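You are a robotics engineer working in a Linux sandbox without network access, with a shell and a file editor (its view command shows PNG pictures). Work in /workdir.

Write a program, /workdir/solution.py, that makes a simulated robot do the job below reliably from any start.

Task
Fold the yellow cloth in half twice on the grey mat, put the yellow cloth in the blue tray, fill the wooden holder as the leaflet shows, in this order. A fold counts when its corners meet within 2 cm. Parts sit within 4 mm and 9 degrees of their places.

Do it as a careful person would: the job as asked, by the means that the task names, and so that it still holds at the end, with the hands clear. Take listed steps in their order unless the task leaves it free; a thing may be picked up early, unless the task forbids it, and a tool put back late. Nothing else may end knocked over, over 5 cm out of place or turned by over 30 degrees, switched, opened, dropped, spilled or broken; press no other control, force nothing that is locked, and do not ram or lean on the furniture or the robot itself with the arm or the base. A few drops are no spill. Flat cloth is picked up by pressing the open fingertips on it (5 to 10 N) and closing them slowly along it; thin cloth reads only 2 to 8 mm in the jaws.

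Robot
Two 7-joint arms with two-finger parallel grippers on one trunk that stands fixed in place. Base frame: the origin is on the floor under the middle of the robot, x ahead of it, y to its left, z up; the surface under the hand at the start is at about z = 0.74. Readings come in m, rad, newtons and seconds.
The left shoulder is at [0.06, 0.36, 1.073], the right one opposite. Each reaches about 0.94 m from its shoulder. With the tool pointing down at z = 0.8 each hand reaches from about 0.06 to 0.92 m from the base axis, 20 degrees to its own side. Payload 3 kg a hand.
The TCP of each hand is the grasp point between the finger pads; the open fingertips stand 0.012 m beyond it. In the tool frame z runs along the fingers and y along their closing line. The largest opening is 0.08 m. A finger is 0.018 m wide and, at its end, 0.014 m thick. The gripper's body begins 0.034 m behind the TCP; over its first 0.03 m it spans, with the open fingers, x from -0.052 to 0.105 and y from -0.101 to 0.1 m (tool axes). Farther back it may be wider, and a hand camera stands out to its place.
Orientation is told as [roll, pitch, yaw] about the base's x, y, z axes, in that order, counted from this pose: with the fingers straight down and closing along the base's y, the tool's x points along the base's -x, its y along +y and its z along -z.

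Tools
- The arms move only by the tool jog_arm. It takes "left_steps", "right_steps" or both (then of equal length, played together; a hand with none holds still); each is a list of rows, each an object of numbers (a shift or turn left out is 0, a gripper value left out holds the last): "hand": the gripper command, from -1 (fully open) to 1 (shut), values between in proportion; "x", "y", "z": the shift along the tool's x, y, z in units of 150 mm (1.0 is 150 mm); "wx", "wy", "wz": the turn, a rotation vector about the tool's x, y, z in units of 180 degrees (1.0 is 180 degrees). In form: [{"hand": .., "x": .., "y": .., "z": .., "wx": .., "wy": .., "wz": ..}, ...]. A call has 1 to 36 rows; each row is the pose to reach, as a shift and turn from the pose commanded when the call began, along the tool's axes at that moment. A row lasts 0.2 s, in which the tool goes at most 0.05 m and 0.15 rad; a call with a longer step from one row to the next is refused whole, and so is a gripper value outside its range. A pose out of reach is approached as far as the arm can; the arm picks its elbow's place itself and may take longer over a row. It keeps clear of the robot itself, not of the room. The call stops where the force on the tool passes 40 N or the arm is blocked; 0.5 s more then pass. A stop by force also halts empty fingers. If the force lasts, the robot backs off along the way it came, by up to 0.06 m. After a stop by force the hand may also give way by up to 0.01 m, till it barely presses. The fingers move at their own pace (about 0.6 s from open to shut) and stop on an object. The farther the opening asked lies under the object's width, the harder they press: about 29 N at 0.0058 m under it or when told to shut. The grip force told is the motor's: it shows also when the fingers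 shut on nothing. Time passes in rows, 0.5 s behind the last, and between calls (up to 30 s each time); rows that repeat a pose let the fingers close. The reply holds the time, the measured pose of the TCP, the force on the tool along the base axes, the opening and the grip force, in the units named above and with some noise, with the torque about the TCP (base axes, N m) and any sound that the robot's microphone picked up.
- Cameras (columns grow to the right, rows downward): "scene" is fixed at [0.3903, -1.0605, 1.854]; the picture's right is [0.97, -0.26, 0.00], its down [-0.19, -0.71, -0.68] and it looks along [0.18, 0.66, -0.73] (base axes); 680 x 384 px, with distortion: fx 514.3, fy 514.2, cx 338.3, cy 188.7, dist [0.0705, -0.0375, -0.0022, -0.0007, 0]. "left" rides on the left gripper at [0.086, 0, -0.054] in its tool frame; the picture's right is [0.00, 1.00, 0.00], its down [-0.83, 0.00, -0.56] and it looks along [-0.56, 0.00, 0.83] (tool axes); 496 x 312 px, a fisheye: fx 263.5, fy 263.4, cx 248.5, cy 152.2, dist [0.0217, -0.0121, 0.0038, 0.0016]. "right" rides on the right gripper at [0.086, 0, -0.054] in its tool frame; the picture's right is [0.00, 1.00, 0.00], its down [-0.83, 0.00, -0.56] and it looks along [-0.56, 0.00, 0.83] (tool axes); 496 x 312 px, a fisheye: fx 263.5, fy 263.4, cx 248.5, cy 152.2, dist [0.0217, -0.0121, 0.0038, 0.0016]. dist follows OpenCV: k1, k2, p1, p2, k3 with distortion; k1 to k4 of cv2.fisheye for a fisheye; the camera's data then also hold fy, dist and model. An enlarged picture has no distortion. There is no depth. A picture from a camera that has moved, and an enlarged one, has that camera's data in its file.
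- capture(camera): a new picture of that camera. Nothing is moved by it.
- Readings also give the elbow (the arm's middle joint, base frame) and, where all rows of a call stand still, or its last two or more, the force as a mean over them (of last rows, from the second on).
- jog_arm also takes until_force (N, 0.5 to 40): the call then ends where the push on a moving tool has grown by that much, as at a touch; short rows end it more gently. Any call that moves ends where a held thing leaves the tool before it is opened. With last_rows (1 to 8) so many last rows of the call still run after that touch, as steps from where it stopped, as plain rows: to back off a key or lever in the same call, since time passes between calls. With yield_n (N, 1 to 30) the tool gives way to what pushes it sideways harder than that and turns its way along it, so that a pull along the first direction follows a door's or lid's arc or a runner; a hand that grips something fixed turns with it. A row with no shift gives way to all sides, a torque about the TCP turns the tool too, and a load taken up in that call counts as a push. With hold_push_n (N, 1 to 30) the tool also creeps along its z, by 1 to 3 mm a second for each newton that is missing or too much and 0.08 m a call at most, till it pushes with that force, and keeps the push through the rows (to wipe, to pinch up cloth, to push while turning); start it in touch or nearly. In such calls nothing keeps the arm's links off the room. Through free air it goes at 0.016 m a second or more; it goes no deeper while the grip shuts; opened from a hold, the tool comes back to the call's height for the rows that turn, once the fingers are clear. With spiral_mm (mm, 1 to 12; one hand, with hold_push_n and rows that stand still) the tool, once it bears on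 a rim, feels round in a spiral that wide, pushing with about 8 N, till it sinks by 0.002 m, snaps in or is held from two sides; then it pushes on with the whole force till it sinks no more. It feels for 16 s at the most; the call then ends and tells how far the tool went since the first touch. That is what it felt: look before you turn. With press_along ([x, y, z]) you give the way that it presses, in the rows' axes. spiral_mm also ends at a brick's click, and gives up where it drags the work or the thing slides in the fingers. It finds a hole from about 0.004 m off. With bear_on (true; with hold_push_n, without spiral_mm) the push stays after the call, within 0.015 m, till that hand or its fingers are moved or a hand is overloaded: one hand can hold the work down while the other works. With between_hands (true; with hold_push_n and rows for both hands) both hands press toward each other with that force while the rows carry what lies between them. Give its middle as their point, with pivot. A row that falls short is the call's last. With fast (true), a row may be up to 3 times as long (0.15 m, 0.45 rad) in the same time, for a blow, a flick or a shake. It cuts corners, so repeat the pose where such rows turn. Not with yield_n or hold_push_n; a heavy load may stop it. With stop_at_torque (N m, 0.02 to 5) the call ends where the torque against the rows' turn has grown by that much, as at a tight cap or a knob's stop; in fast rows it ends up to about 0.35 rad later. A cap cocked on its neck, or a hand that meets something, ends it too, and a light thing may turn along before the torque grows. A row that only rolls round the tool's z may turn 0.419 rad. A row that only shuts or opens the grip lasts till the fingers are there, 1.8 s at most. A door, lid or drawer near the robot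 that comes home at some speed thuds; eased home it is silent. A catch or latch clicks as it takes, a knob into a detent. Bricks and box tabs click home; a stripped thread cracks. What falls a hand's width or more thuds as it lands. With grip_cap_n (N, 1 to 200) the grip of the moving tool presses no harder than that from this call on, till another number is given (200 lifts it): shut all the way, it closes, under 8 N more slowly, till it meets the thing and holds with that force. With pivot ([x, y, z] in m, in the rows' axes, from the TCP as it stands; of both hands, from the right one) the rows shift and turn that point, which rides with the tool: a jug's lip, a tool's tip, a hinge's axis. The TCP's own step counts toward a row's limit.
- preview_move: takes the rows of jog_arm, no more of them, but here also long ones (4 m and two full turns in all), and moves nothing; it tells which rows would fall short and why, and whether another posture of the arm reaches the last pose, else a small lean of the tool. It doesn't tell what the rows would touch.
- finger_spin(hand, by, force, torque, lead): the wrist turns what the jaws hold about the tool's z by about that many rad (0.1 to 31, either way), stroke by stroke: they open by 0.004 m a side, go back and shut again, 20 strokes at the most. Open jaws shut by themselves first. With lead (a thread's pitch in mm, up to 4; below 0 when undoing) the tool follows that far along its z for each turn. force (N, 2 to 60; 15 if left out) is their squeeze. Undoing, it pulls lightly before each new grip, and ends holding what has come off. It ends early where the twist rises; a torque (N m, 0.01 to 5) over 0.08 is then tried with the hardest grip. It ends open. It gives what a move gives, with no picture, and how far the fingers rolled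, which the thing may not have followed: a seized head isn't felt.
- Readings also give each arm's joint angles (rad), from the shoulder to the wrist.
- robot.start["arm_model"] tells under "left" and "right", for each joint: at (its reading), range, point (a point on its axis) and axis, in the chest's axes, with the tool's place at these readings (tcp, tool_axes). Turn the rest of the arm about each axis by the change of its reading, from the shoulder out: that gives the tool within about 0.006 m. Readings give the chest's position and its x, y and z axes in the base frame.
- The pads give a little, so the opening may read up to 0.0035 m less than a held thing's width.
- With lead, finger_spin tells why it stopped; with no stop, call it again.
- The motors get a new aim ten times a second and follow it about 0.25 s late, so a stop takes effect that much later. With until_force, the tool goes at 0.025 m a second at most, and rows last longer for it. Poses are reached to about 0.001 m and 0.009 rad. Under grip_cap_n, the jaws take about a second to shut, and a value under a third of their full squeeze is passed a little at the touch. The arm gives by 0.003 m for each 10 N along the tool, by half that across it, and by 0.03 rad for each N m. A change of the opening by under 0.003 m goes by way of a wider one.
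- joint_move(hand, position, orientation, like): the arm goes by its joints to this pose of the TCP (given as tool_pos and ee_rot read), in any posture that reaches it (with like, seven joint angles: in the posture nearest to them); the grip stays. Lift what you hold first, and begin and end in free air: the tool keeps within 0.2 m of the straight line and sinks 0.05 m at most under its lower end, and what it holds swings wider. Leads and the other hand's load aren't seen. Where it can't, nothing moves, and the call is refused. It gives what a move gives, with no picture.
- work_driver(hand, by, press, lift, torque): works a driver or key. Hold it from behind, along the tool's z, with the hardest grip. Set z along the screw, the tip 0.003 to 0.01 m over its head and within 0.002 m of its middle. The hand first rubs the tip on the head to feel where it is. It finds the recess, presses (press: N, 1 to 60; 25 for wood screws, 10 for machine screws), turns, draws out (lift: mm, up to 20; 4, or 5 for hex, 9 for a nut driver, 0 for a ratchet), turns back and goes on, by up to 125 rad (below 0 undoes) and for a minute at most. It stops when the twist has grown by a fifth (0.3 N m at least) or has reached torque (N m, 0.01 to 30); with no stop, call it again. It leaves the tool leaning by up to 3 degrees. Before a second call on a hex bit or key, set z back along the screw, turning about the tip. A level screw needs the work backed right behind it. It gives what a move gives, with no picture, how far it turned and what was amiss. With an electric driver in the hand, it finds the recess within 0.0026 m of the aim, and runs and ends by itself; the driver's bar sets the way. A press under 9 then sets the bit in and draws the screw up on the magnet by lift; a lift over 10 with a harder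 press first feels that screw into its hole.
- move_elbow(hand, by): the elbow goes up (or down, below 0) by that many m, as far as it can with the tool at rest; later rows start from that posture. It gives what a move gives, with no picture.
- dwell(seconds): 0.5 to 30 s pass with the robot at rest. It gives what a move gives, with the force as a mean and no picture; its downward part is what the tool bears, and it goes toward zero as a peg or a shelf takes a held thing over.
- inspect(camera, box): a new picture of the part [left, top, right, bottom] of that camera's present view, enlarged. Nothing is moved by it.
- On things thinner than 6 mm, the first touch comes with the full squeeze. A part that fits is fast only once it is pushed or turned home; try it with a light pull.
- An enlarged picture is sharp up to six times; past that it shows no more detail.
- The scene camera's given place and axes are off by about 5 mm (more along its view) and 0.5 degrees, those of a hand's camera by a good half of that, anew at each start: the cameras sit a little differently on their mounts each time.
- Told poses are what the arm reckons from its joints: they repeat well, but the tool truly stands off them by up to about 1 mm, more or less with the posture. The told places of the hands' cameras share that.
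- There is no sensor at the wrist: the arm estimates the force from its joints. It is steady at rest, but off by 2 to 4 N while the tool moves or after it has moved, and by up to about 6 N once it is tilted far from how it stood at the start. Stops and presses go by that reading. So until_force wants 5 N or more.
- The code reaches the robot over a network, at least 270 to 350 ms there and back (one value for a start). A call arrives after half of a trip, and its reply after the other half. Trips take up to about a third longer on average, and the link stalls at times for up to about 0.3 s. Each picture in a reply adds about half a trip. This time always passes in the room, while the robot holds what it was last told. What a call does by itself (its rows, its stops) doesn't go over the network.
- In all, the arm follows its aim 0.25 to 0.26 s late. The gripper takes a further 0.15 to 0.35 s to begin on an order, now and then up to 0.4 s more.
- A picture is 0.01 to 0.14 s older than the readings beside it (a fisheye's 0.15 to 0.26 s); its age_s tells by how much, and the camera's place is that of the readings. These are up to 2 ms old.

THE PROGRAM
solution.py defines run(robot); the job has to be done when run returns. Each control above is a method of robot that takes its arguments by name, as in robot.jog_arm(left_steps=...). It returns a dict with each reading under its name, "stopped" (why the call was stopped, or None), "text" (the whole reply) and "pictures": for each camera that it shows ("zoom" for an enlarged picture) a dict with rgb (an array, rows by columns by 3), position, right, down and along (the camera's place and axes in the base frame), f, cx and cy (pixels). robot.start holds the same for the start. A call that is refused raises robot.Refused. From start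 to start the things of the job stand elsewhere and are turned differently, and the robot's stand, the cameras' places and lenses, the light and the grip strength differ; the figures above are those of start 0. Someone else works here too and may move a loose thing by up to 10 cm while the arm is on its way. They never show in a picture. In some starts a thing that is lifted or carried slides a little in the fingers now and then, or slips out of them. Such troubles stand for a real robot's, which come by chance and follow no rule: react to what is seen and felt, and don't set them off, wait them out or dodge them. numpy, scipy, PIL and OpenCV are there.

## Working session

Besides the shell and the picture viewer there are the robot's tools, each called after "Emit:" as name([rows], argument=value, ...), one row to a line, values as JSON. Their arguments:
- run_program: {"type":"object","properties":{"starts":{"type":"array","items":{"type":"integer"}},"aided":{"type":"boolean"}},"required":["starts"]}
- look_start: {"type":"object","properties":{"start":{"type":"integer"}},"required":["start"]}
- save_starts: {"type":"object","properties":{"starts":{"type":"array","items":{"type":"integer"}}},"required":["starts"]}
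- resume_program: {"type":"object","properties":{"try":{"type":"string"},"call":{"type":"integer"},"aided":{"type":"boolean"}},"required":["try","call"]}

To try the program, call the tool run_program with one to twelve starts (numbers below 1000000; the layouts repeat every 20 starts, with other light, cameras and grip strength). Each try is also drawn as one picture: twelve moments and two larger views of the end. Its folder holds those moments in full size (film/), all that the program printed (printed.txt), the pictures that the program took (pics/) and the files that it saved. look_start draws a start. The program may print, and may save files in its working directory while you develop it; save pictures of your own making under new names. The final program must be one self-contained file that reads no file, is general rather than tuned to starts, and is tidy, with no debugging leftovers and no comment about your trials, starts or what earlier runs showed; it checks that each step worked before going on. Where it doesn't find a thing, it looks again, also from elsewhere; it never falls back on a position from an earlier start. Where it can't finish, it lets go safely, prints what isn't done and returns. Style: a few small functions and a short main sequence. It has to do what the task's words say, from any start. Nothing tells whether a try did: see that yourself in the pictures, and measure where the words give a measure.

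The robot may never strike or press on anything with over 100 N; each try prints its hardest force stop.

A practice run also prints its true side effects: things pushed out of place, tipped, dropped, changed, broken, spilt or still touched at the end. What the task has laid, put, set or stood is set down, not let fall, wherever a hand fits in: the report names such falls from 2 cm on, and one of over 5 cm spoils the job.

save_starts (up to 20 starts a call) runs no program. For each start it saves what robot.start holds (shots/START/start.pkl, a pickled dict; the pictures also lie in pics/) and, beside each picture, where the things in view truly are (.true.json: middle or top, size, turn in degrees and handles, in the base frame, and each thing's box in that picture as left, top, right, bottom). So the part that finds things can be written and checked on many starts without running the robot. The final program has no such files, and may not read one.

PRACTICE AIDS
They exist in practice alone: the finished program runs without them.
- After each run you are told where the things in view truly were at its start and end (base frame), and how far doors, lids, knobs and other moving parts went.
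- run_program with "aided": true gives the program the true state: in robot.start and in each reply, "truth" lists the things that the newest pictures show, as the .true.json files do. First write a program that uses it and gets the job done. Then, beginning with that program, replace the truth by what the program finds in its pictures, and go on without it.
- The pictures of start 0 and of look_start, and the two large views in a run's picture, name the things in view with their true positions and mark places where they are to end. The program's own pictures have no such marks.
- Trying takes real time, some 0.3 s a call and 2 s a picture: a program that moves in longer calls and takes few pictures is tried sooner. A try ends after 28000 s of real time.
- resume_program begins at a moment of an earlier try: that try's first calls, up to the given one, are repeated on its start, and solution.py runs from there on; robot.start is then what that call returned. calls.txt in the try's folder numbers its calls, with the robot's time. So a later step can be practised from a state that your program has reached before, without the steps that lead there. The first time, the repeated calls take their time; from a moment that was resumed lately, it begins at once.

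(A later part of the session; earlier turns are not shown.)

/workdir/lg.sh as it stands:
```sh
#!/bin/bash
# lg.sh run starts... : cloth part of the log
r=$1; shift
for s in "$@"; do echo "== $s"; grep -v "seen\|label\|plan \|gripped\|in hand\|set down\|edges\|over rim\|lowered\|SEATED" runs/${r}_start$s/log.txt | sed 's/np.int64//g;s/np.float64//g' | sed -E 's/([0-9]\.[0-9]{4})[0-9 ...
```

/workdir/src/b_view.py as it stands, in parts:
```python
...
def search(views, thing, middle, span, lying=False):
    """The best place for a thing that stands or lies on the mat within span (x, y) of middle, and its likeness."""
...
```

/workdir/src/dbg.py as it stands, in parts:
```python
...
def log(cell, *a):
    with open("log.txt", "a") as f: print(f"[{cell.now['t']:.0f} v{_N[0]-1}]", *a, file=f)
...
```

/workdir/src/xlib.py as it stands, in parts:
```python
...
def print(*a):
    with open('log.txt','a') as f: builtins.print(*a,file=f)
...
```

```bash
cd /workdir && cat > sm.py <<'E'
"""sm.py run [starts] : one line per stage with the corners relative to the bottom right one"""
import sys,glob,re
import numpy as np
for d in sorted(glob.glob(f'runs/{sys.argv[1]}_*')):
    if sys.argv[2:] and d.split('start')[1] not in sys.argv[2:]: continue
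    out=[]
    for l in open(d+'/log.txt'):
        w=l.split('] ',1)[-1].split()
        if not w: continue
        m=re.search(r'open ([\d.]+) d (\d+) (\d+) (\d+)',l)
        if w[0]=='VAR': out.append(' '.join(re.findall(r': (-?[\d.]+)',l)))
        elif w[0] in('STOP','SHORT','UNWIND'): out.append(w[0]+'@'+l[1:].split()[0])
        elif w[0]=='TROUBLE': out.append(' '.join(w[:9]))
        elif w[0]=='SCOOP': out.append('w'+'/'.join(str(round(float(x)*1e3,1)) for x in re.search(r'SCOOP \[(.*?)\]',l)[1].split(',')))
        elif w[0]=='LOOK' and m:
            t=f'v{re.search(r" v(-?[0-9]+)",l)[1]}:'+(f'({m[2]},{m[3]},{m[4]})' if int(m[2])<45 else f'o{m[1]}')
            if out and t.split(':')[1]==out[-1].split(':')[-1]: out.pop()
            out.append(t)
    print(d.split('start')[1],' '.join(out))
E
python3 sm.py 031
```

```text
2120 0.009 0.0 0.01 0.015 v14:o0.27 SHORT@128 TROUBLE a hand did not get to where it
2121 0.009 0.004 0.025 0.015 v14:o0.33 v19:o0.9 w1.9/1.9 UNWIND@248 v33:(18,23,293) w7.7 UNWIND@289 v37:(22,41,109) w4.5 v41:(18,19,112) v42:(18,34,120)
2122 0.009 0.0 0.025 0.025 v18:o0.34 v23:o0.98 w2.8/2.5 v32:(17,29,293) w2.8 v36:(24,99,186) w4.4 v40:o0.3 SHORT@336 TROUBLE a hand did not get to where it
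2123 0.009 0.0 0.01 0.015 v10:o0.31 STOP@55 TROUBLE the cleaner bottle slipped v21:o0.31 v32:o0.75 v41:o0.4 SHORT@300 TROUBLE a hand did not get to where it
2124 0.009 0.0 0.025 0.015 v11:o0.32 v16:o0.9 w1.9/1.9 v26:(35,40,291) w2.9 v30:(12,44,61) w6.5 v34:(9,22,81) v35:(8,20,80)
2125 0.009 0.0 0.025 0.015 v17:o0.3 v26:o0.78 v31:o0.79 v36:o0.72 STOP@347 TROUBLE the cloth is not in the fingers
2127 0.009 0.0 0.01 0.025 v8:o0.29 v13:o0.9 w1.8/1.8 v27:(31,39,302) w2.9 v31:(12,21,49) w7.2 v35:(13,28,51) v36:(14,26,57)
2130 0.009 0.004 0.01 0.015 v11:o0.31 v22:o0.99 w2.0/2.0 SHORT@213 UNWIND@213 v36:(11,27,291) SHORT@223 TROUBLE a hand did not get to where it
2136 0.009 0.004 0.025 0.025 v6:o0.29 STOP@43 v11:o0.29 SHORT@113 UNWIND@145 v22:o0.8 v27:o0.98 w2.0/2.0 UNWIND@283 v39:(19,38,286) w3.6 UNWIND@324 v43:(15,16,66) w4.6 v47:(8,14,33) v48:(12,13,32)
2139 0.009 0.004 0.025 0.025 v11:o0.31 v22:o0.98 SHORT@156 TROUBLE a hand did not get to where it
```

```bash
cd /workdir && for s in 2127 2124 2122 2121; do echo == $s; W=150 ./lg.sh 031 $s | sed -n '/pulled/,$p' | grep -v "LAG\|UNW\|drawn" | sed 's/ top [0-9]* open [0-9.]*//' | head -15; done
```

```text
== 2127
[120 v14] pulled [ 0.5731  0.2766  0.5883 -0.015 ] | 517,281,1 522,-5,10 768,-10,5 762,272,13 d 245 246 384
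[124 v14] joints [[0.056, -0.572], [-1.304, 0.023]] | 517,281,1 522,-5,10 768,-10,5 762,272,13 d 245 246 384
[131 v15] SCOOP [0.0018, 0.0018] | 525,277,27 525,5,22 760,-11,6 758,271,14 d 233 236 372
[164 v24] pulled [0.5451 0.2958 0.5453 0.0038] | 562,297,28 561,24,26 527,2,-27 518,288,-22 d 67 67 302
[167 v25] laid | 533,297,26 534,23,22 523,1,-26 518,288,-22 d 51 54 301
[169 v26] opened | 521,300,15 518,16,10 524,2,-26 518,288,-22 d 39 39 301
[178 v27] LOOK [0.309 0.139] 0.0391 | 519,302,6 518,16,9 524,2,-27 518,288,-22 d 31 39 302
[178 v27] corners [0.5157 0.3046 0.5194 0.0002]
[183 v27] joints [[-0.627, 0.731]] | 519,302,6 518,16,9 524,2,-27 518,288,-22 d 31 39 302
[190 v28] SCOOP [0.0029] | 522,297,29 518,16,8 525,2,-27 516,276,5 d 32 38 300
[198 v29] laid | 533,9,33 518,13,9 521,2,-26 545,36,22 d 29 32 64
[200 v30] opened | 516,-1,3 516,11,2 523,2,-27 513,24,19 d 12 22 52
[213 v31] LOOK [0.151 0.155] 0.0217 | 515,-1,3 516,11,1 523,2,-27 504,22,14 d 12 21 49
[218 v31] joints [[-0.188, -0.255]] | 515,-2,3 515,11,1 523,2,-27 504,21,13 d 13 19 48
[226 v32] SCOOP [0.0072] | 518,-3,29 520,11,30 511,7,-8 517,23,45 d 14 19 56
== 2124
[148 v17] pulled [ 0.6147  0.275   0.6162 -0.016 ] | 562,273,-3 560,-14,-3 810,-24,3 810,263,3 d 248 250 387
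[151 v17] joints [[-0.41, -0.518], [-1.621, 0.421]] | 562,273,-3 560,-14,-2 810,-24,3 810,263,3 d 248 250 387
[158 v18] SCOOP [0.0019, 0.0019] | 571,266,30 572,-10,27 809,-24,4 805,264,4 d 235 239 376
[186 v23] pulled [ 0.6015  0.2608  0.5994 -0.0312] | 612,252,38 612,-25,37 574,-33,-28 580,253,-32 d 76 77 295
[189 v24] laid | 582,252,30 583,-24,29 573,-34,-34 583,253,-34 d 64 65 293
[191 v25] opened | 563,256,-1 567,-28,-1 572,-33,-35 584,254,-34 d 35 39 291
[200 v26] LOOK [0.136 0.305] 0.0395 | 563,256,-1 567,-28,-1 572,-33,-35 585,253,-34 d 35 40 291
[200 v26] corners [ 0.565   0.2614  0.5654 -0.0342]
[205 v26] joints [[-1.028, 0.785]] | 563,256,-1 567,-28,-1 572,-33,-35 585,253,-34 d 35 40 291
[212 v27] SCOOP [0.0029] | 571,251,31 567,-28,-1 579,-33,-38 573,256,-16 d 39 47 292
[222 v28] laid | 582,-18,39 566,-31,-1 588,-31,-37 622,-16,8 d 42 45 77
[226 v29] opened | 559,-25,20 566,-31,-1 588,-31,-38 618,-16,7 d 23 43 65
[238 v30] LOOK [0.143 0.146] 0.0194 | 554,-29,2 566,-31,0 588,-31,-38 614,-18,8 d 12 44 61
[243 v30] joints [[-1.386, 0.113]] | 555,-29,-2 566,-31,0 588,-31,-38 614,-18,8 d 11 44 61
[250 v31] SCOOP [0.0065] | 560,-17,32 573,-20,29 583,-32,-39 611,-4,6 d 14 47 76
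== 2122
[196 v24] pulled [ 0.6336  0.2252  0.6358 -0.0658] | 568,232,-26 567,-55,-49 819,-84,5 826,196,16 d 259 264 405
[199 v24] joints [[-0.426, -0.468], [-0.473, -0.182]] | 568,232,-26 566,-55,-49 819,-84,5 826,196,16 d 260 264 405
[206 v25] SCOOP [0.0028, 0.0025] | 585,231,2 571,-54,-33 806,-86,4 821,196,14 d 239 240 386
[237 v28] pulled [ 0.617   0.227   0.6448 -0.0637] | 609,237,9 597,-54,2 572,-57,-39 562,221,-5 d 48 52 300
[240 v29] laid | 587,238,5 575,-53,0 572,-58,-48 567,223,-34 d 46 48 301
[242 v30] opened | 564,238,-2 571,-43,-78 587,-57,-56 577,223,-40 d 31 43 301
[251 v31] LOOK [0.306 0.099] 0.0266 | 570,235,-52 572,-44,-76 588,-57,-56 578,224,-41 d 17 29 293
[254 v32] LOOK [0.308 0.105] 0.0285 | 570,235,-52 572,-44,-76 588,-57,-56 578,224,-41 d 17 29 293
[254 v32] corners [ 0.5631  0.2303  0.5645 -0.0704]
[259 v32] joints [[-0.482, 0.524]] | 570,235,-52 572,-44,-76 588,-57,-56 578,224,-41 d 17 29 293
[266 v33] SCOOP [0.0028] | 567,240,-27 574,-45,-78 589,-58,-56 578,224,-41 d 24 30 300
[275 v34] laid | 610,-50,35 592,-57,-76 590,-66,-54 538,80,-68 d 24 93 181
[277 v35] opened | 604,-42,42 588,-60,-77 589,-65,-54 541,86,-75 d 24 100 185
[289 v36] LOOK [0.112 0.193] 0.0168 | 600,-44,42 588,-60,-77 589,-65,-54 541,87,-76 d 24 99 186
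[295 v36] joints [[-1.126, 0.066]] | 579,-44,43 586,-61,-78 589,-65,-55 542,90,-83 d 24 101 188
== 2121
[186 v20] pulled [ 0.5017  0.2097  0.507  -0.0822] | 470,211,-2 470,-78,10 719,-52,21 717,203,3 d 247 251 374
[191 v20] joints [[-0.033, -0.576], [-2.063, 0.087]] | 470,211,-2 470,-78,10 719,-52,21 717,203,3 d 247 251 374
[198 v21] SCOOP [0.0019, 0.0019] | 474,206,23 475,-71,21 708,-60,15 713,203,3 d 233 240 363
[233 v30] pulled [ 0.4995  0.2346  0.5032 -0.0574] | 512,230,24 511,-45,24 468,-58,-9 474,222,-21 d 56 59 293
[236 v31] laid | 484,231,22 485,-46,21 476,-58,-28 477,225,-25 d 48 51 293
[238 v32] opened | 482,227,28 485,-48,22 477,-58,-28 476,226,-24 d 52 52 290
[253 v33] LOOK [0.308 0.137] 0.038 | 455,234,-23 463,-49,-35 477,-58,-28 476,225,-27 d 18 23 293
[253 v33] corners [ 0.4594  0.237   0.4692 -0.0632]
[258 v33] joints [[-0.548, 0.475]] | 455,234,-23 462,-49,-34 477,-58,-28 476,225,-27 d 18 23 293
[265 v34] SCOOP [0.0077] | 479,238,0 464,-50,-34 476,-58,-27 478,229,-18 d 16 20 297
[274 v35] laid | 499,-64,7 459,-50,-36 478,-58,-28 510,35,9 d 22 41 109
[276 v36] opened | 500,-63,7 460,-50,-37 479,-58,-28 510,35,9 d 22 41 109
[294 v37] LOOK [0.138 0.181] 0.0209 | 498,-64,8 460,-50,-37 479,-58,-28 510,35,9 d 22 41 109
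[300 v37] joints [[-1.676, 0.311]] | 498,-64,7 460,-50,-37 479,-58,-28 509,35,9 d 22 40 108
[307 v38] SCOOP [0.0045] | 487,-62,10 461,-40,-27 478,-57,-28 498,43,6 d 24 39 107
```

```bash
cd /workdir && grep -h -B1 "SHORT" runs/031_*/log.txt | grep LAG | sed 's/out of reach, approached as far as the arm can//; s/ (1 is at the shoulder)//; s/array//g; s/  */ /g' | cut -c1-420; grep -h "STOP\|UNW" runs/031_*/log.txt | cut -c1-130
```

```text
[127 v17] LAG [[-0.007, 0.036, -0.059, 0.093, 0.047, 0.155]] ['right hand : row 3 (row 3: the arm would meet the other arm; short by 0.011 m and 0.0 rad)'] {'right': ([ 0.4933, 0.1512, 0.822 , 118.4085, 0. , 0. , 0.08 ])} [[0.468, 0.574, 0.391, 1.819, -0.291, 0.808, -1.059]]
[334 v40] LAG [[-0.004, -0.001, -0.012, 0.016, -0.793, -0.331]] [] {'left': ([ 0.7064, 0.2996, 0.77 , -67.3638, 0. , 0. , 0. ])} [[-0.096, 0.747, 0.195, 1.784, -0.241, 0.62, -0.932]]
[298 v43] LAG [[0.002, 0.001, -0.018, 0.074, 0.071, -0.159]] ['right hand : row 7 (row 7: the arm is stretched; short by 0.018 m and 0.0 rad)'] {'right': ([ 0.7868, -0.0054, 0.766 , 163.9956, 0.4687, 1.6341, 0.044 ])} [[0.333, 1.475, 0.459, 0.435, -0.454, 1.255, -2.339]]
[212 v35] LAG [[0.117, 0.196, 0.08, -0.115, -12.09, 0.091], [0.106, 0.135, 0.038, -90.0, -26.688, -0.115]] ['left hand : row 5 (row 5: joint 6, 7 at its end; short by 0.04 m and 0.0 rad)'] {'left': ([ 0.46 , 0.4203, 1.02 , -90. , 0. , 0. , 0.08 ]), 'right': ([ 0.4473, 0.0903, 1.02 , 0. , -15. , 0. , 0.08 ])} [[-1.641, 0.176, 2.309, 2.573, 2.649, -0.574, -3.643], [1.754, -0.449, -0.895, 2.642, -0.738, 0.796, -0.152]]
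[222 v36] LAG [[0.027, 0.192, -0.187, -3.78, 12.876, -1.78]] ['right hand : row 4 (row 4: the arm would meet the other arm; short by 0.03 m and 0.035 rad)'] {'right': ([ 0.3792, 0.2234, 0.7489, 85. , 29.8761, -2.7239, 0.07 ])} [[1.913, -0.005, -0.953, 2.506, -0.517, 0.538, -0.157]]
[112 v15] LAG [[0.003, 0.013, 0.02, 0.632, -7.679, 1.495]] ['right hand : row 1 (row 1: the arm would meet the other arm; short by 0.008 m and 0.052 rad)'] {'right': ([ 0.4676, 0.051 , 0.7734, 160.824 , -6.9977, 4.2334, 0. ])} [[-0.178, 0.99, 0.913, 2.037, -1.208, 0.745, -1.288]]
[155 v23] LAG [[-0.001, 0.001, -0.052, -0.179, 0.32, 0.207], [-0.0, -0.001, -0.037, -0.043, -0.31, 0.098]] ['left hand : row 8 (row 8: joint 6 at its end; short by 0.016 m and 0.0 rad)'] {'left': ([ 0.4795, 0.2641, 0.7489, -90. , 30. , 0. , 0.07 ]), 'right': ([ 0.4795, -0.0039, 0.7489, 90. , 30. , -0. , 0.07 ])} [[0.714, 0.454, -0.401, 2.805, 0.026, -0.572, -1.203], [1.075, 0.56, -0.421, 2.211, -1.449, 0.138, 0.606]]
[248 v32] UNWIND left [2.025, 0.127, -2.155, 2.288, 0.126, 0.93, -1.778]
[253 v32] UNWOUND [-0.093, -0.068, -0.023, 2.286, -0.009, 0.93, -1.681]
[289 v36] UNWIND right [2.321, 0.122, -2.255, 2.3, 0.119, 0.922, -1.581]
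[294 v36] UNWOUND [0.072, -0.08, 0.007, 2.304, 0.0, 0.913, -1.494]
[55 v12] STOP stopped in row 9 (right hand): the held thing left the tool; the commanded pose is now the measured one
[347 v38] STOP stopped in row 7 (left hand): the held thing left the tool; the commanded pose is now the measured one
[213 v35] UNWIND left [-1.639, 0.176, 2.307, 2.573, 2.649, -0.574, -3.643]
[218 v35] UNWOUND [-0.515, -1.4, 1.299, 2.965, 1.353, 1.255, -1.934]
[43 v8] STOP stopped in row 3 (right hand): the force on the tool passed its limit at 40 N (the readings are from after the stop);
[145 v21] UNWIND right [-1.738, 0.421, 2.035, 2.402, -0.463, 0.986, -0.972]
[150 v21] UNWOUND [0.351, -0.188, -0.096, 2.424, -0.031, 0.901, -1.3]
[283 v38] UNWIND left [2.0, 0.497, -2.053, 2.438, 0.515, 1.012, -1.967]
[288 v38] UNWOUND [-0.403, -0.248, 0.391, 2.463, 0.113, 0.911, -1.658]
[324 v42] UNWIND right [2.29, 0.325, -2.34, 2.456, 0.288, 0.937, -1.817]
[329 v42] UNWOUND [-0.192, -0.23, 0.159, 2.466, 0.042, 0.904, -1.63]
```

```bash
cd /workdir; ls; wc -l src/*.py; cat src/a_base.py src/b_view.py
```

```text
LV.pkl
MO.pkl
Q.pkl
build.sh
cal.py
cal2.py
col.py
cv.py
ed.py
last.sh
ld.py
lg.sh
lv.py
mk.sh
mont.py
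old_e_cloth_pinch.py
old_e_cloth_v2.py
pics
prof.py
rs.py
runs
shots
sm.py
solution.py
src
start0
t1.py
t2.py
t3.py
t4.py
t5.py
t6.py
t7.py
t8.py
truth.py
v
x1.py
x2.py
x3.py
x4.py
x5.py
  167 src/a_base.py
  141 src/b_view.py
  236 src/c_cell.py
  317 src/d_parts.py
   36 src/dbg.py
   32 src/e1.py
   18 src/e2.py
   58 src/e3.py
   11 src/e4.py
   68 src/e5.py
   22 src/e6.py
   13 src/e7.py
   27 src/e8.py
  334 src/e_cloth.py
   34 src/f_main.py
  119 src/xlib.py
 1633 total
"""Folds the yellow cloth twice, lays it in the blue tray and fills the wooden holder.

Lengths are in metres and angles in degrees, in the base frame.
A hand pose is (x, y, z, yaw, lean_x, lean_y, opening); the lean is the way the fingers point.
A thing's place is (x, y, z, yaw, tip, spin): its middle, and turns about its z, y and z.
"""
import cv2
import numpy as np
from scipy.spatial import cKDTree
from scipy.spatial.transform import Rotation

MAT = 0.74
TIPS = 0.012
HANDS = ("left", "right")
SIDE = {"left": 1, "right": -1}
FINGERS_DOWN = np.diag([-1.0, 1.0, -1.0])


class Trouble(Exception):
    """A step did not work."""


# ---------------------------------------------------------------- geometry

def vec(*parts):
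    return np.hstack(parts).astype(float)


def norm(v):
    return np.linalg.norm(v, axis=-1)


def unit(v):
    return v / (norm(v)[..., None] + 1e-12)


def way(angle):
    return np.stack([np.cos(np.radians(angle)), np.sin(np.radians(angle))], -1)


def bearing(v):
    return np.degrees(np.arctan2(v[..., 1], v[..., 0]))


def wrap(angle, near=0.0, period=360.0):
    return near + (angle - near + period / 2) % period - period / 2


def grid(*axes):
    return np.stack(np.meshgrid(*axes, indexing="ij"), -1).reshape(-1, len(axes)).astype(float)


def leaning(lean):
    return Rotation.from_rotvec(np.radians([lean[1], -lean[0], 0])).as_matrix()


def tool_axes(pose):
    return leaning(pose[4:6]) @ Rotation.from_euler("z", pose[3], degrees=True).as_matrix() @ FINGERS_DOWN


def hand_pose(hand, position, axes, opening):
    """The pose of a tool with these axes; its yaw is counted within the wrist's range."""
    lean = unit(axes[:2, 2]) * np.degrees(np.arccos(np.clip(-axes[2, 2], -1, 1)))
    yaw = bearing((leaning(lean).T @ axes @ FINGERS_DOWN)[:2, 0])
    return vec(position, wrap(yaw, easy_yaw(hand, position)), lean, opening)


def shoulder(hand):
    return vec(0.06, 0.36 * SIDE[hand], 1.073)


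def easy_yaw(hand, position):
    """The yaw in the middle of the wrist's range."""
    return bearing(position[:2] - shoulder(hand)[:2]) - 45 * SIDE[hand]


def arm_length(hand, pose):
    """How far the wrist is from the shoulder."""
    along = tool_axes(pose)[:, 2]
    flange = pose[:3] - 0.207 * along - shoulder(hand)
    return norm(flange - 0.088 * unit(flange - along * (flange @ along)))


def within_reach(hand, pose):
    return 0.27 < arm_length(hand, pose) < 0.706 and abs(pose[3] - easy_yaw(hand, pose)) < 140


def moved(pose, by=(0, 0), up=0.0, z=None, opening=None):
    """A copy of a pose, shifted, set to a height or given another opening."""
    pose = np.array(pose, float)
    pose[:2] += by
    pose[2] = pose[2] + up if z is None else z
    if opening is not None:
        pose[6] = opening
    return pose


def placed(points, places):
    """A thing's own points in the base frame, for one place or for many."""
    places = np.asarray(places, float)
    axes = Rotation.from_euler("ZYZ", places[..., 3:6], degrees=True).as_matrix()
    return places[..., None, :3] + points @ np.swapaxes(axes, -1, -2)


def turned(*profile):
    """Points on the rims of a round solid, from its (height, radius) pairs."""
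    return np.array([vec(r * way(a), z) for z, r in profile for a in range(0, 360, 20)])


def block(x, y, z):
    return grid([-x / 2, x / 2], [-y / 2, y / 2], [0, z])


# ---------------------------------------------------------------- the things of the job

class Thing:
    """A rigid thing: the convex solids it shows, by colour, points that fill it, and where it was last seen."""

    def __init__(self, name, height, radius, solids, bulk=None, **facts):
        if bulk is None:
            rims = np.vstack([points for _, points in solids] + [turned((height, 0.002))])
            bulk = np.vstack([rims[rims[:, 2] > 0][::2] * (1, 1, k) for k in np.linspace(0, 1, 7)])
        self.name, self.height, self.radius = name, height, radius
        self.solids = [(tone, points - (0, 0, height / 2)) for tone, points in solids]
        self.bulk = bulk - (0, 0, height / 2)
        self.place = self.label = self.period = None
        self.seated = False
        self.__dict__.update(facts)


def make_parts():
    """The parts in the leaflet's order. A pocket is (x, y, radius or half sides), a label (colour, low, high)."""
    return [
        Thing("oil bottle", 0.094, 0.0135,
              [("yellow", turned((0, 0.0135), (0.059, 0.0135), (0.067, 0.008))),
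               ("red", turned((0.067, 0.008), (0.076, 0.008)))],
              pocket=(0.024, -0.066, 0.015), grip=0.073, grip_width=0.018, label=("yellow", 0.025, 0.047)),
        Thing("cleaner bottle", 0.1, 0.0185,
              [("blue", turned((0, 0.0185), (0.072, 0.0185), (0.083, 0.0105))),
               ("white", turned((0.083, 0.0105), (0.1, 0.0105)))],
              pocket=(0.022, -0.012, 0.02), grip=0.091, grip_width=0.023, label=("blue", 0.028, 0.058)),
        Thing("finger cot jar", 0.058, 0.025,
              [("white", turned((0, 0.024), (0.058, 0.025))), ("white", turned((0.058, 0.0248)))],
              pocket=(0.0, 0.052, 0.0255), grip=0.05, grip_width=0.05, label=("green", 0.031, 0.042)),
        Thing("deburring stone", 0.075, 0.0135,
              [("orange", block(0.0115, 0.0245, 0.075))],
              pocket=(-0.0305, -0.012, 0.007, 0.0135), grip=0.063, grip_width=0.025, period=180),
        Thing("dusting brush", 0.094, 0.0115,
              [("black", turned((0, 0.0085), (0.053, 0.0085))),
               ("brown", turned((0.066, 0.008), (0.086, 0.0115), (0.094, 0.008)))],
              pocket=(-0.026, -0.066, 0.01), grip=0.064, grip_width=0.02),
    ]


def make_box(name, tone, x, y, period):
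    top = grid(np.linspace(-x / 2, x / 2, 13), np.linspace(-y / 2, y / 2, 13), [0.014, 0.028])
    return Thing(name, 0.028, np.hypot(x, y) / 2, [(tone, block(x, y, 0.028))], top, period=period)


def make_leaflet():
    def sheet(across, upward):
        return np.array([(0.084 * (k - 1), y, 0.265 * k) for y, k in grid(across, upward)])

    return Thing("leaflet", 0.265, 0.23, [("white", sheet([-0.21, 0.21], [0, 1]))],
                 sheet(np.linspace(-0.25, 0.25, 26), np.linspace(0, 1, 14)), period=360)


# ---------------------------------------------------------------- pictures

def ramp(x, zero, one):
    return np.clip((x - zero) / (one - zero), 0, 1).astype(np.float32)


def tones(rgb):
    """Maps from 0 to 1 for the colours of the job, balanced against the grey of the mat."""
    image = cv2.GaussianBlur(rgb.astype(np.float32), (0, 0), 0.6) + 1
    upper = image[:len(image) * 2 // 3].reshape(-1, 3)
    grey = upper[(upper.min(1) > 0.72 * upper.max(1)) & (upper.max(1) > 50)]
    image /= np.median(grey if len(grey) > 500 else image[-8:].reshape(-1, 3), 0)
    hue, sat, val = cv2.split(cv2.cvtColor(image, cv2.COLOR_RGB2HSV))
    hue = (hue + 60) % 360 - 60

    def band(low, high, soft):
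        return ramp(hue, low - soft, low) * ramp(hue, high + soft, high) * ramp(val, 0.15, 0.35)

    return {"yellow": band(40, 62, 4) * ramp(sat, 0.2, 0.6), "blue": band(195, 235, 10) * ramp(sat, 0.2, 0.55),
            "red": band(-20, 10, 12) * ramp(sat, 0.2, 0.6), "orange": band(14, 26, 4) * ramp(sat, 0.25, 0.65),
            "wood": band(27, 37, 4) * ramp(sat, 0.15, 0.42), "green": band(65, 130, 15) * ramp(sat, 0.1, 0.22),
            "brown": band(15, 38, 8) * ramp(sat, 0.06, 0.26) * ramp(val, 1.45, 1.1),
            "white": ramp(val, 0.9, 1.9) * ramp(sat, 0.45, 0.3),
            "black": ramp(val, 0.7, 0.25) * ramp(sat * val, 0.25, 0.1),
            "grey": ramp(sat, 0.3, 0.15) * ramp(val, 0.3, 0.55), "light": np.log(image[..., 0])}


class View:
    """A picture of a hand camera, with the camera's place set right by its measured offset on the mount."""

    def __init__(self, picture, opening, mount):
        told_place, told_axes, offset = mount
        self.lens, self.opening = picture, opening
        self.axes = np.array([picture[k] for k in ("right", "down", "along")])
        self.tool = self.axes.T @ told_axes
        self.tcp = picture["position"] - self.tool @ told_place
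        self.eye = picture["position"] + self.tool @ offset
        self.tones = tones(picture["rgb"])
        self.tones["clear"] = np.ones(picture["rgb"].shape[:2], np.float32)
        for side in (1, -1):
            finger = [(x, side * (self.opening / 2 + y), z) for x in (-0.012, 0.012) for y, z in
                      ((-0.003, 0.013), (0.016, 0.013), (-0.003, -0.01), (0.012, -0.034), (0.04, -0.034))]
            self.cover(self.tcp + finger @ self.tool.T)
        for y in np.arange(-0.1, 0.09, 0.02):
            self.cover(self.tcp + grid([-0.03, 0.03], [y, y + 0.021], [-0.03]) @ self.tool.T)

    def cover(self, solid):
        """Marks the pixels that a convex solid hides."""
        cv2.fillConvexPoly(self.tones["clear"], cv2.convexHull(self.pixels(solid).round().astype(np.int32)), 0)

    def pixels(self, points):
        lens, local = self.lens, (points - self.eye) @ self.axes.T
        off = np.hypot(local[..., 0], local[..., 1]) + 1e-9
        angle = np.arctan2(off, local[..., 2])
        scale = angle * np.polyval(vec(lens["dist"][::-1], 1), np.minimum(angle, 1.4) ** 2) / off
        return local[..., :2] * scale[..., None] * (lens["f"], lens["fy"]) + (lens["cx"], lens["cy"])

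    def read(self, tone, pixels):
        flat = np.float32(pixels).reshape(-1, 2)
        rows = np.resize(flat, (len(flat) // 256 + 1, 256, 2))
        return cv2.remap(self.tones[tone], rows, None, cv2.INTER_LINEAR).ravel()[:len(flat)].reshape(pixels.shape[:-1])

    def at(self, tone, points):
        return self.read(tone, self.pixels(points))


def mount_offset(view):
    """How far the camera sits off its told place, in tool axes, from the edges of the black finger pads."""
    half, long, short = view.opening / 2, np.linspace(-0.005, 0.006, 8), np.linspace(0.002, 0.006, 5)
    edges = np.vstack([grid([0.0096], [half + 0.0081], long, [0], [1], [0]),
                       grid(long + 0.002, [half + 0.0067], [-0.008], [0], [1], [0]),
                       grid([0.0096], half + short, [0.0078], [0], [0], [1]),
                       grid([-0.0054], half + short, [-0.008], [0], [0], [-1])])
    edges = np.vstack([edges, edges * (1, -1, 1, 1, -1, 1)])
    view.tones["pad"] = ramp(view.lens["rgb"].max(2).astype(float), 95, 25)

    def score(offsets, gap):
        points = edges[:, :3] - offsets[:, None]
        inner, outer = (view.at("pad", view.tcp + (points + k * edges[:, 3:]) @ view.tool.T) for k in (-gap, gap))
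        return (inner - outer).mean(1)

    span = np.arange(-0.012, 0.0121, 0.0015)
    return best_fit(score, grid(span, span, span), np.eye(3) * 0.001, 0.002, 0.0004)[0]


def best_fit(score, guesses, steps, gap, fine_gap):
    """Climbs from the best guesses by ever smaller steps; score(candidates, gap) compares across edges."""
    moves = grid(*[[0, -1, 1]] * len(steps)) @ steps
    found = []
    for best in guesses[np.argsort(-score(guesses, gap))[:3]]:
        for scale in 0.7 ** np.arange(11):
            trials = best + moves * scale
            best = trials[score(trials, max(gap * scale, fine_gap)).argmax()]
        found.append((best, score(best[None], max(gap / 2, fine_gap))[0]))
    return max(found, key=lambda pair: pair[1])


def outline_contrast(view, tone, solids, gap):
    """Sum of how much more of a colour lies just inside each solid's outline than just outside, and its weight."""
    corners = view.pixels(solids)
    hull = np.take_along_axis(corners, (corners @ way(np.arange(0, 360, 15)).T).argmax(1)[..., None], 1)
    sides = np.roll(hull, -1, 1) - hull
    reach = np.maximum(gap * view.lens["f"] / norm(solids.mean(1) - view.eye), 0.8)
    outward = (unit(sides)[..., ::-1] * (1, -1) * reach[:, None, None])[:, :, None]
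    count = 4 if solids.shape[1] > 8 else 12
    points = hull[:, :, None] + sides[:, :, None] * ((np.arange(count) + 0.5) / count)[:, None]
    weight = norm(sides)[..., None] / count / (norm(sides).sum(1)[:, None, None] + 1e-6)
    weight = weight * view.read("clear", points - outward) * view.read("clear", points + outward)
    contrast = view.read(tone, points - outward) - view.read(tone, points + outward)
    return (weight * contrast).sum((1, 2)), weight.sum((1, 2))


def likeness(views, thing, places, gap):
    """How well the pictures show the thing at each of these places, from 0 to 1."""
    marks = []
    for tone, points in thing.solids:
        total, weight = np.sum([outline_contrast(view, tone, placed(points, places), gap) for view in views], 0)
        marks.append(np.maximum(total / (weight + 0.2), 1e-3))
    return np.exp(np.mean(np.log(marks), 0))


def search(views, thing, middle, span, lying=False):
    """The best place for a thing that stands or lies on the mat within span (x, y) of middle, and its likeness."""
    step = 0.005 if thing.radius < 0.05 else 0.016
    period = 360 if lying else thing.period
    yaws = range(0, 360, 20) if lying else {None: [0], 180: range(-90, 90, 20)}.get(period, range(-40, 41, 10))
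    spots = grid(*(m + np.arange(-s, s + 1e-6, step) for m, s in zip(middle, span)), [0])
    height = (0.006 if thing.period else thing.radius) if lying else thing.height / 2
    guesses = []
    for yaw in yaws:
        place, hint = vec(0, 0, MAT + height, yaw, 90 * lying, 0), 1
        for tone, points in thing.solids:
            probes = points.mean(0) + (0.6 * (points - points.mean(0)) if step > 0.01 else np.zeros((1, 3)))
            hint *= 1e-3 + sum(view.at(tone, spots[:, None] + placed(probes, place)).mean(1) for view in views)
        guesses.append(np.c_[hint, place + np.pad(spots, ((0, 0), (0, 3)))])
    guesses = np.vstack(guesses)
    steps = np.diag([step, step, 0, 8, 0, 0])[[0, 1, 3][:2 + (period is not None)]] * 0.7
    return best_fit(lambda trials, gap: likeness(views, thing, trials, gap),
                    guesses[np.argsort(-guesses[:, 0])[:1500], 1:], steps, step, 0.0007)
```

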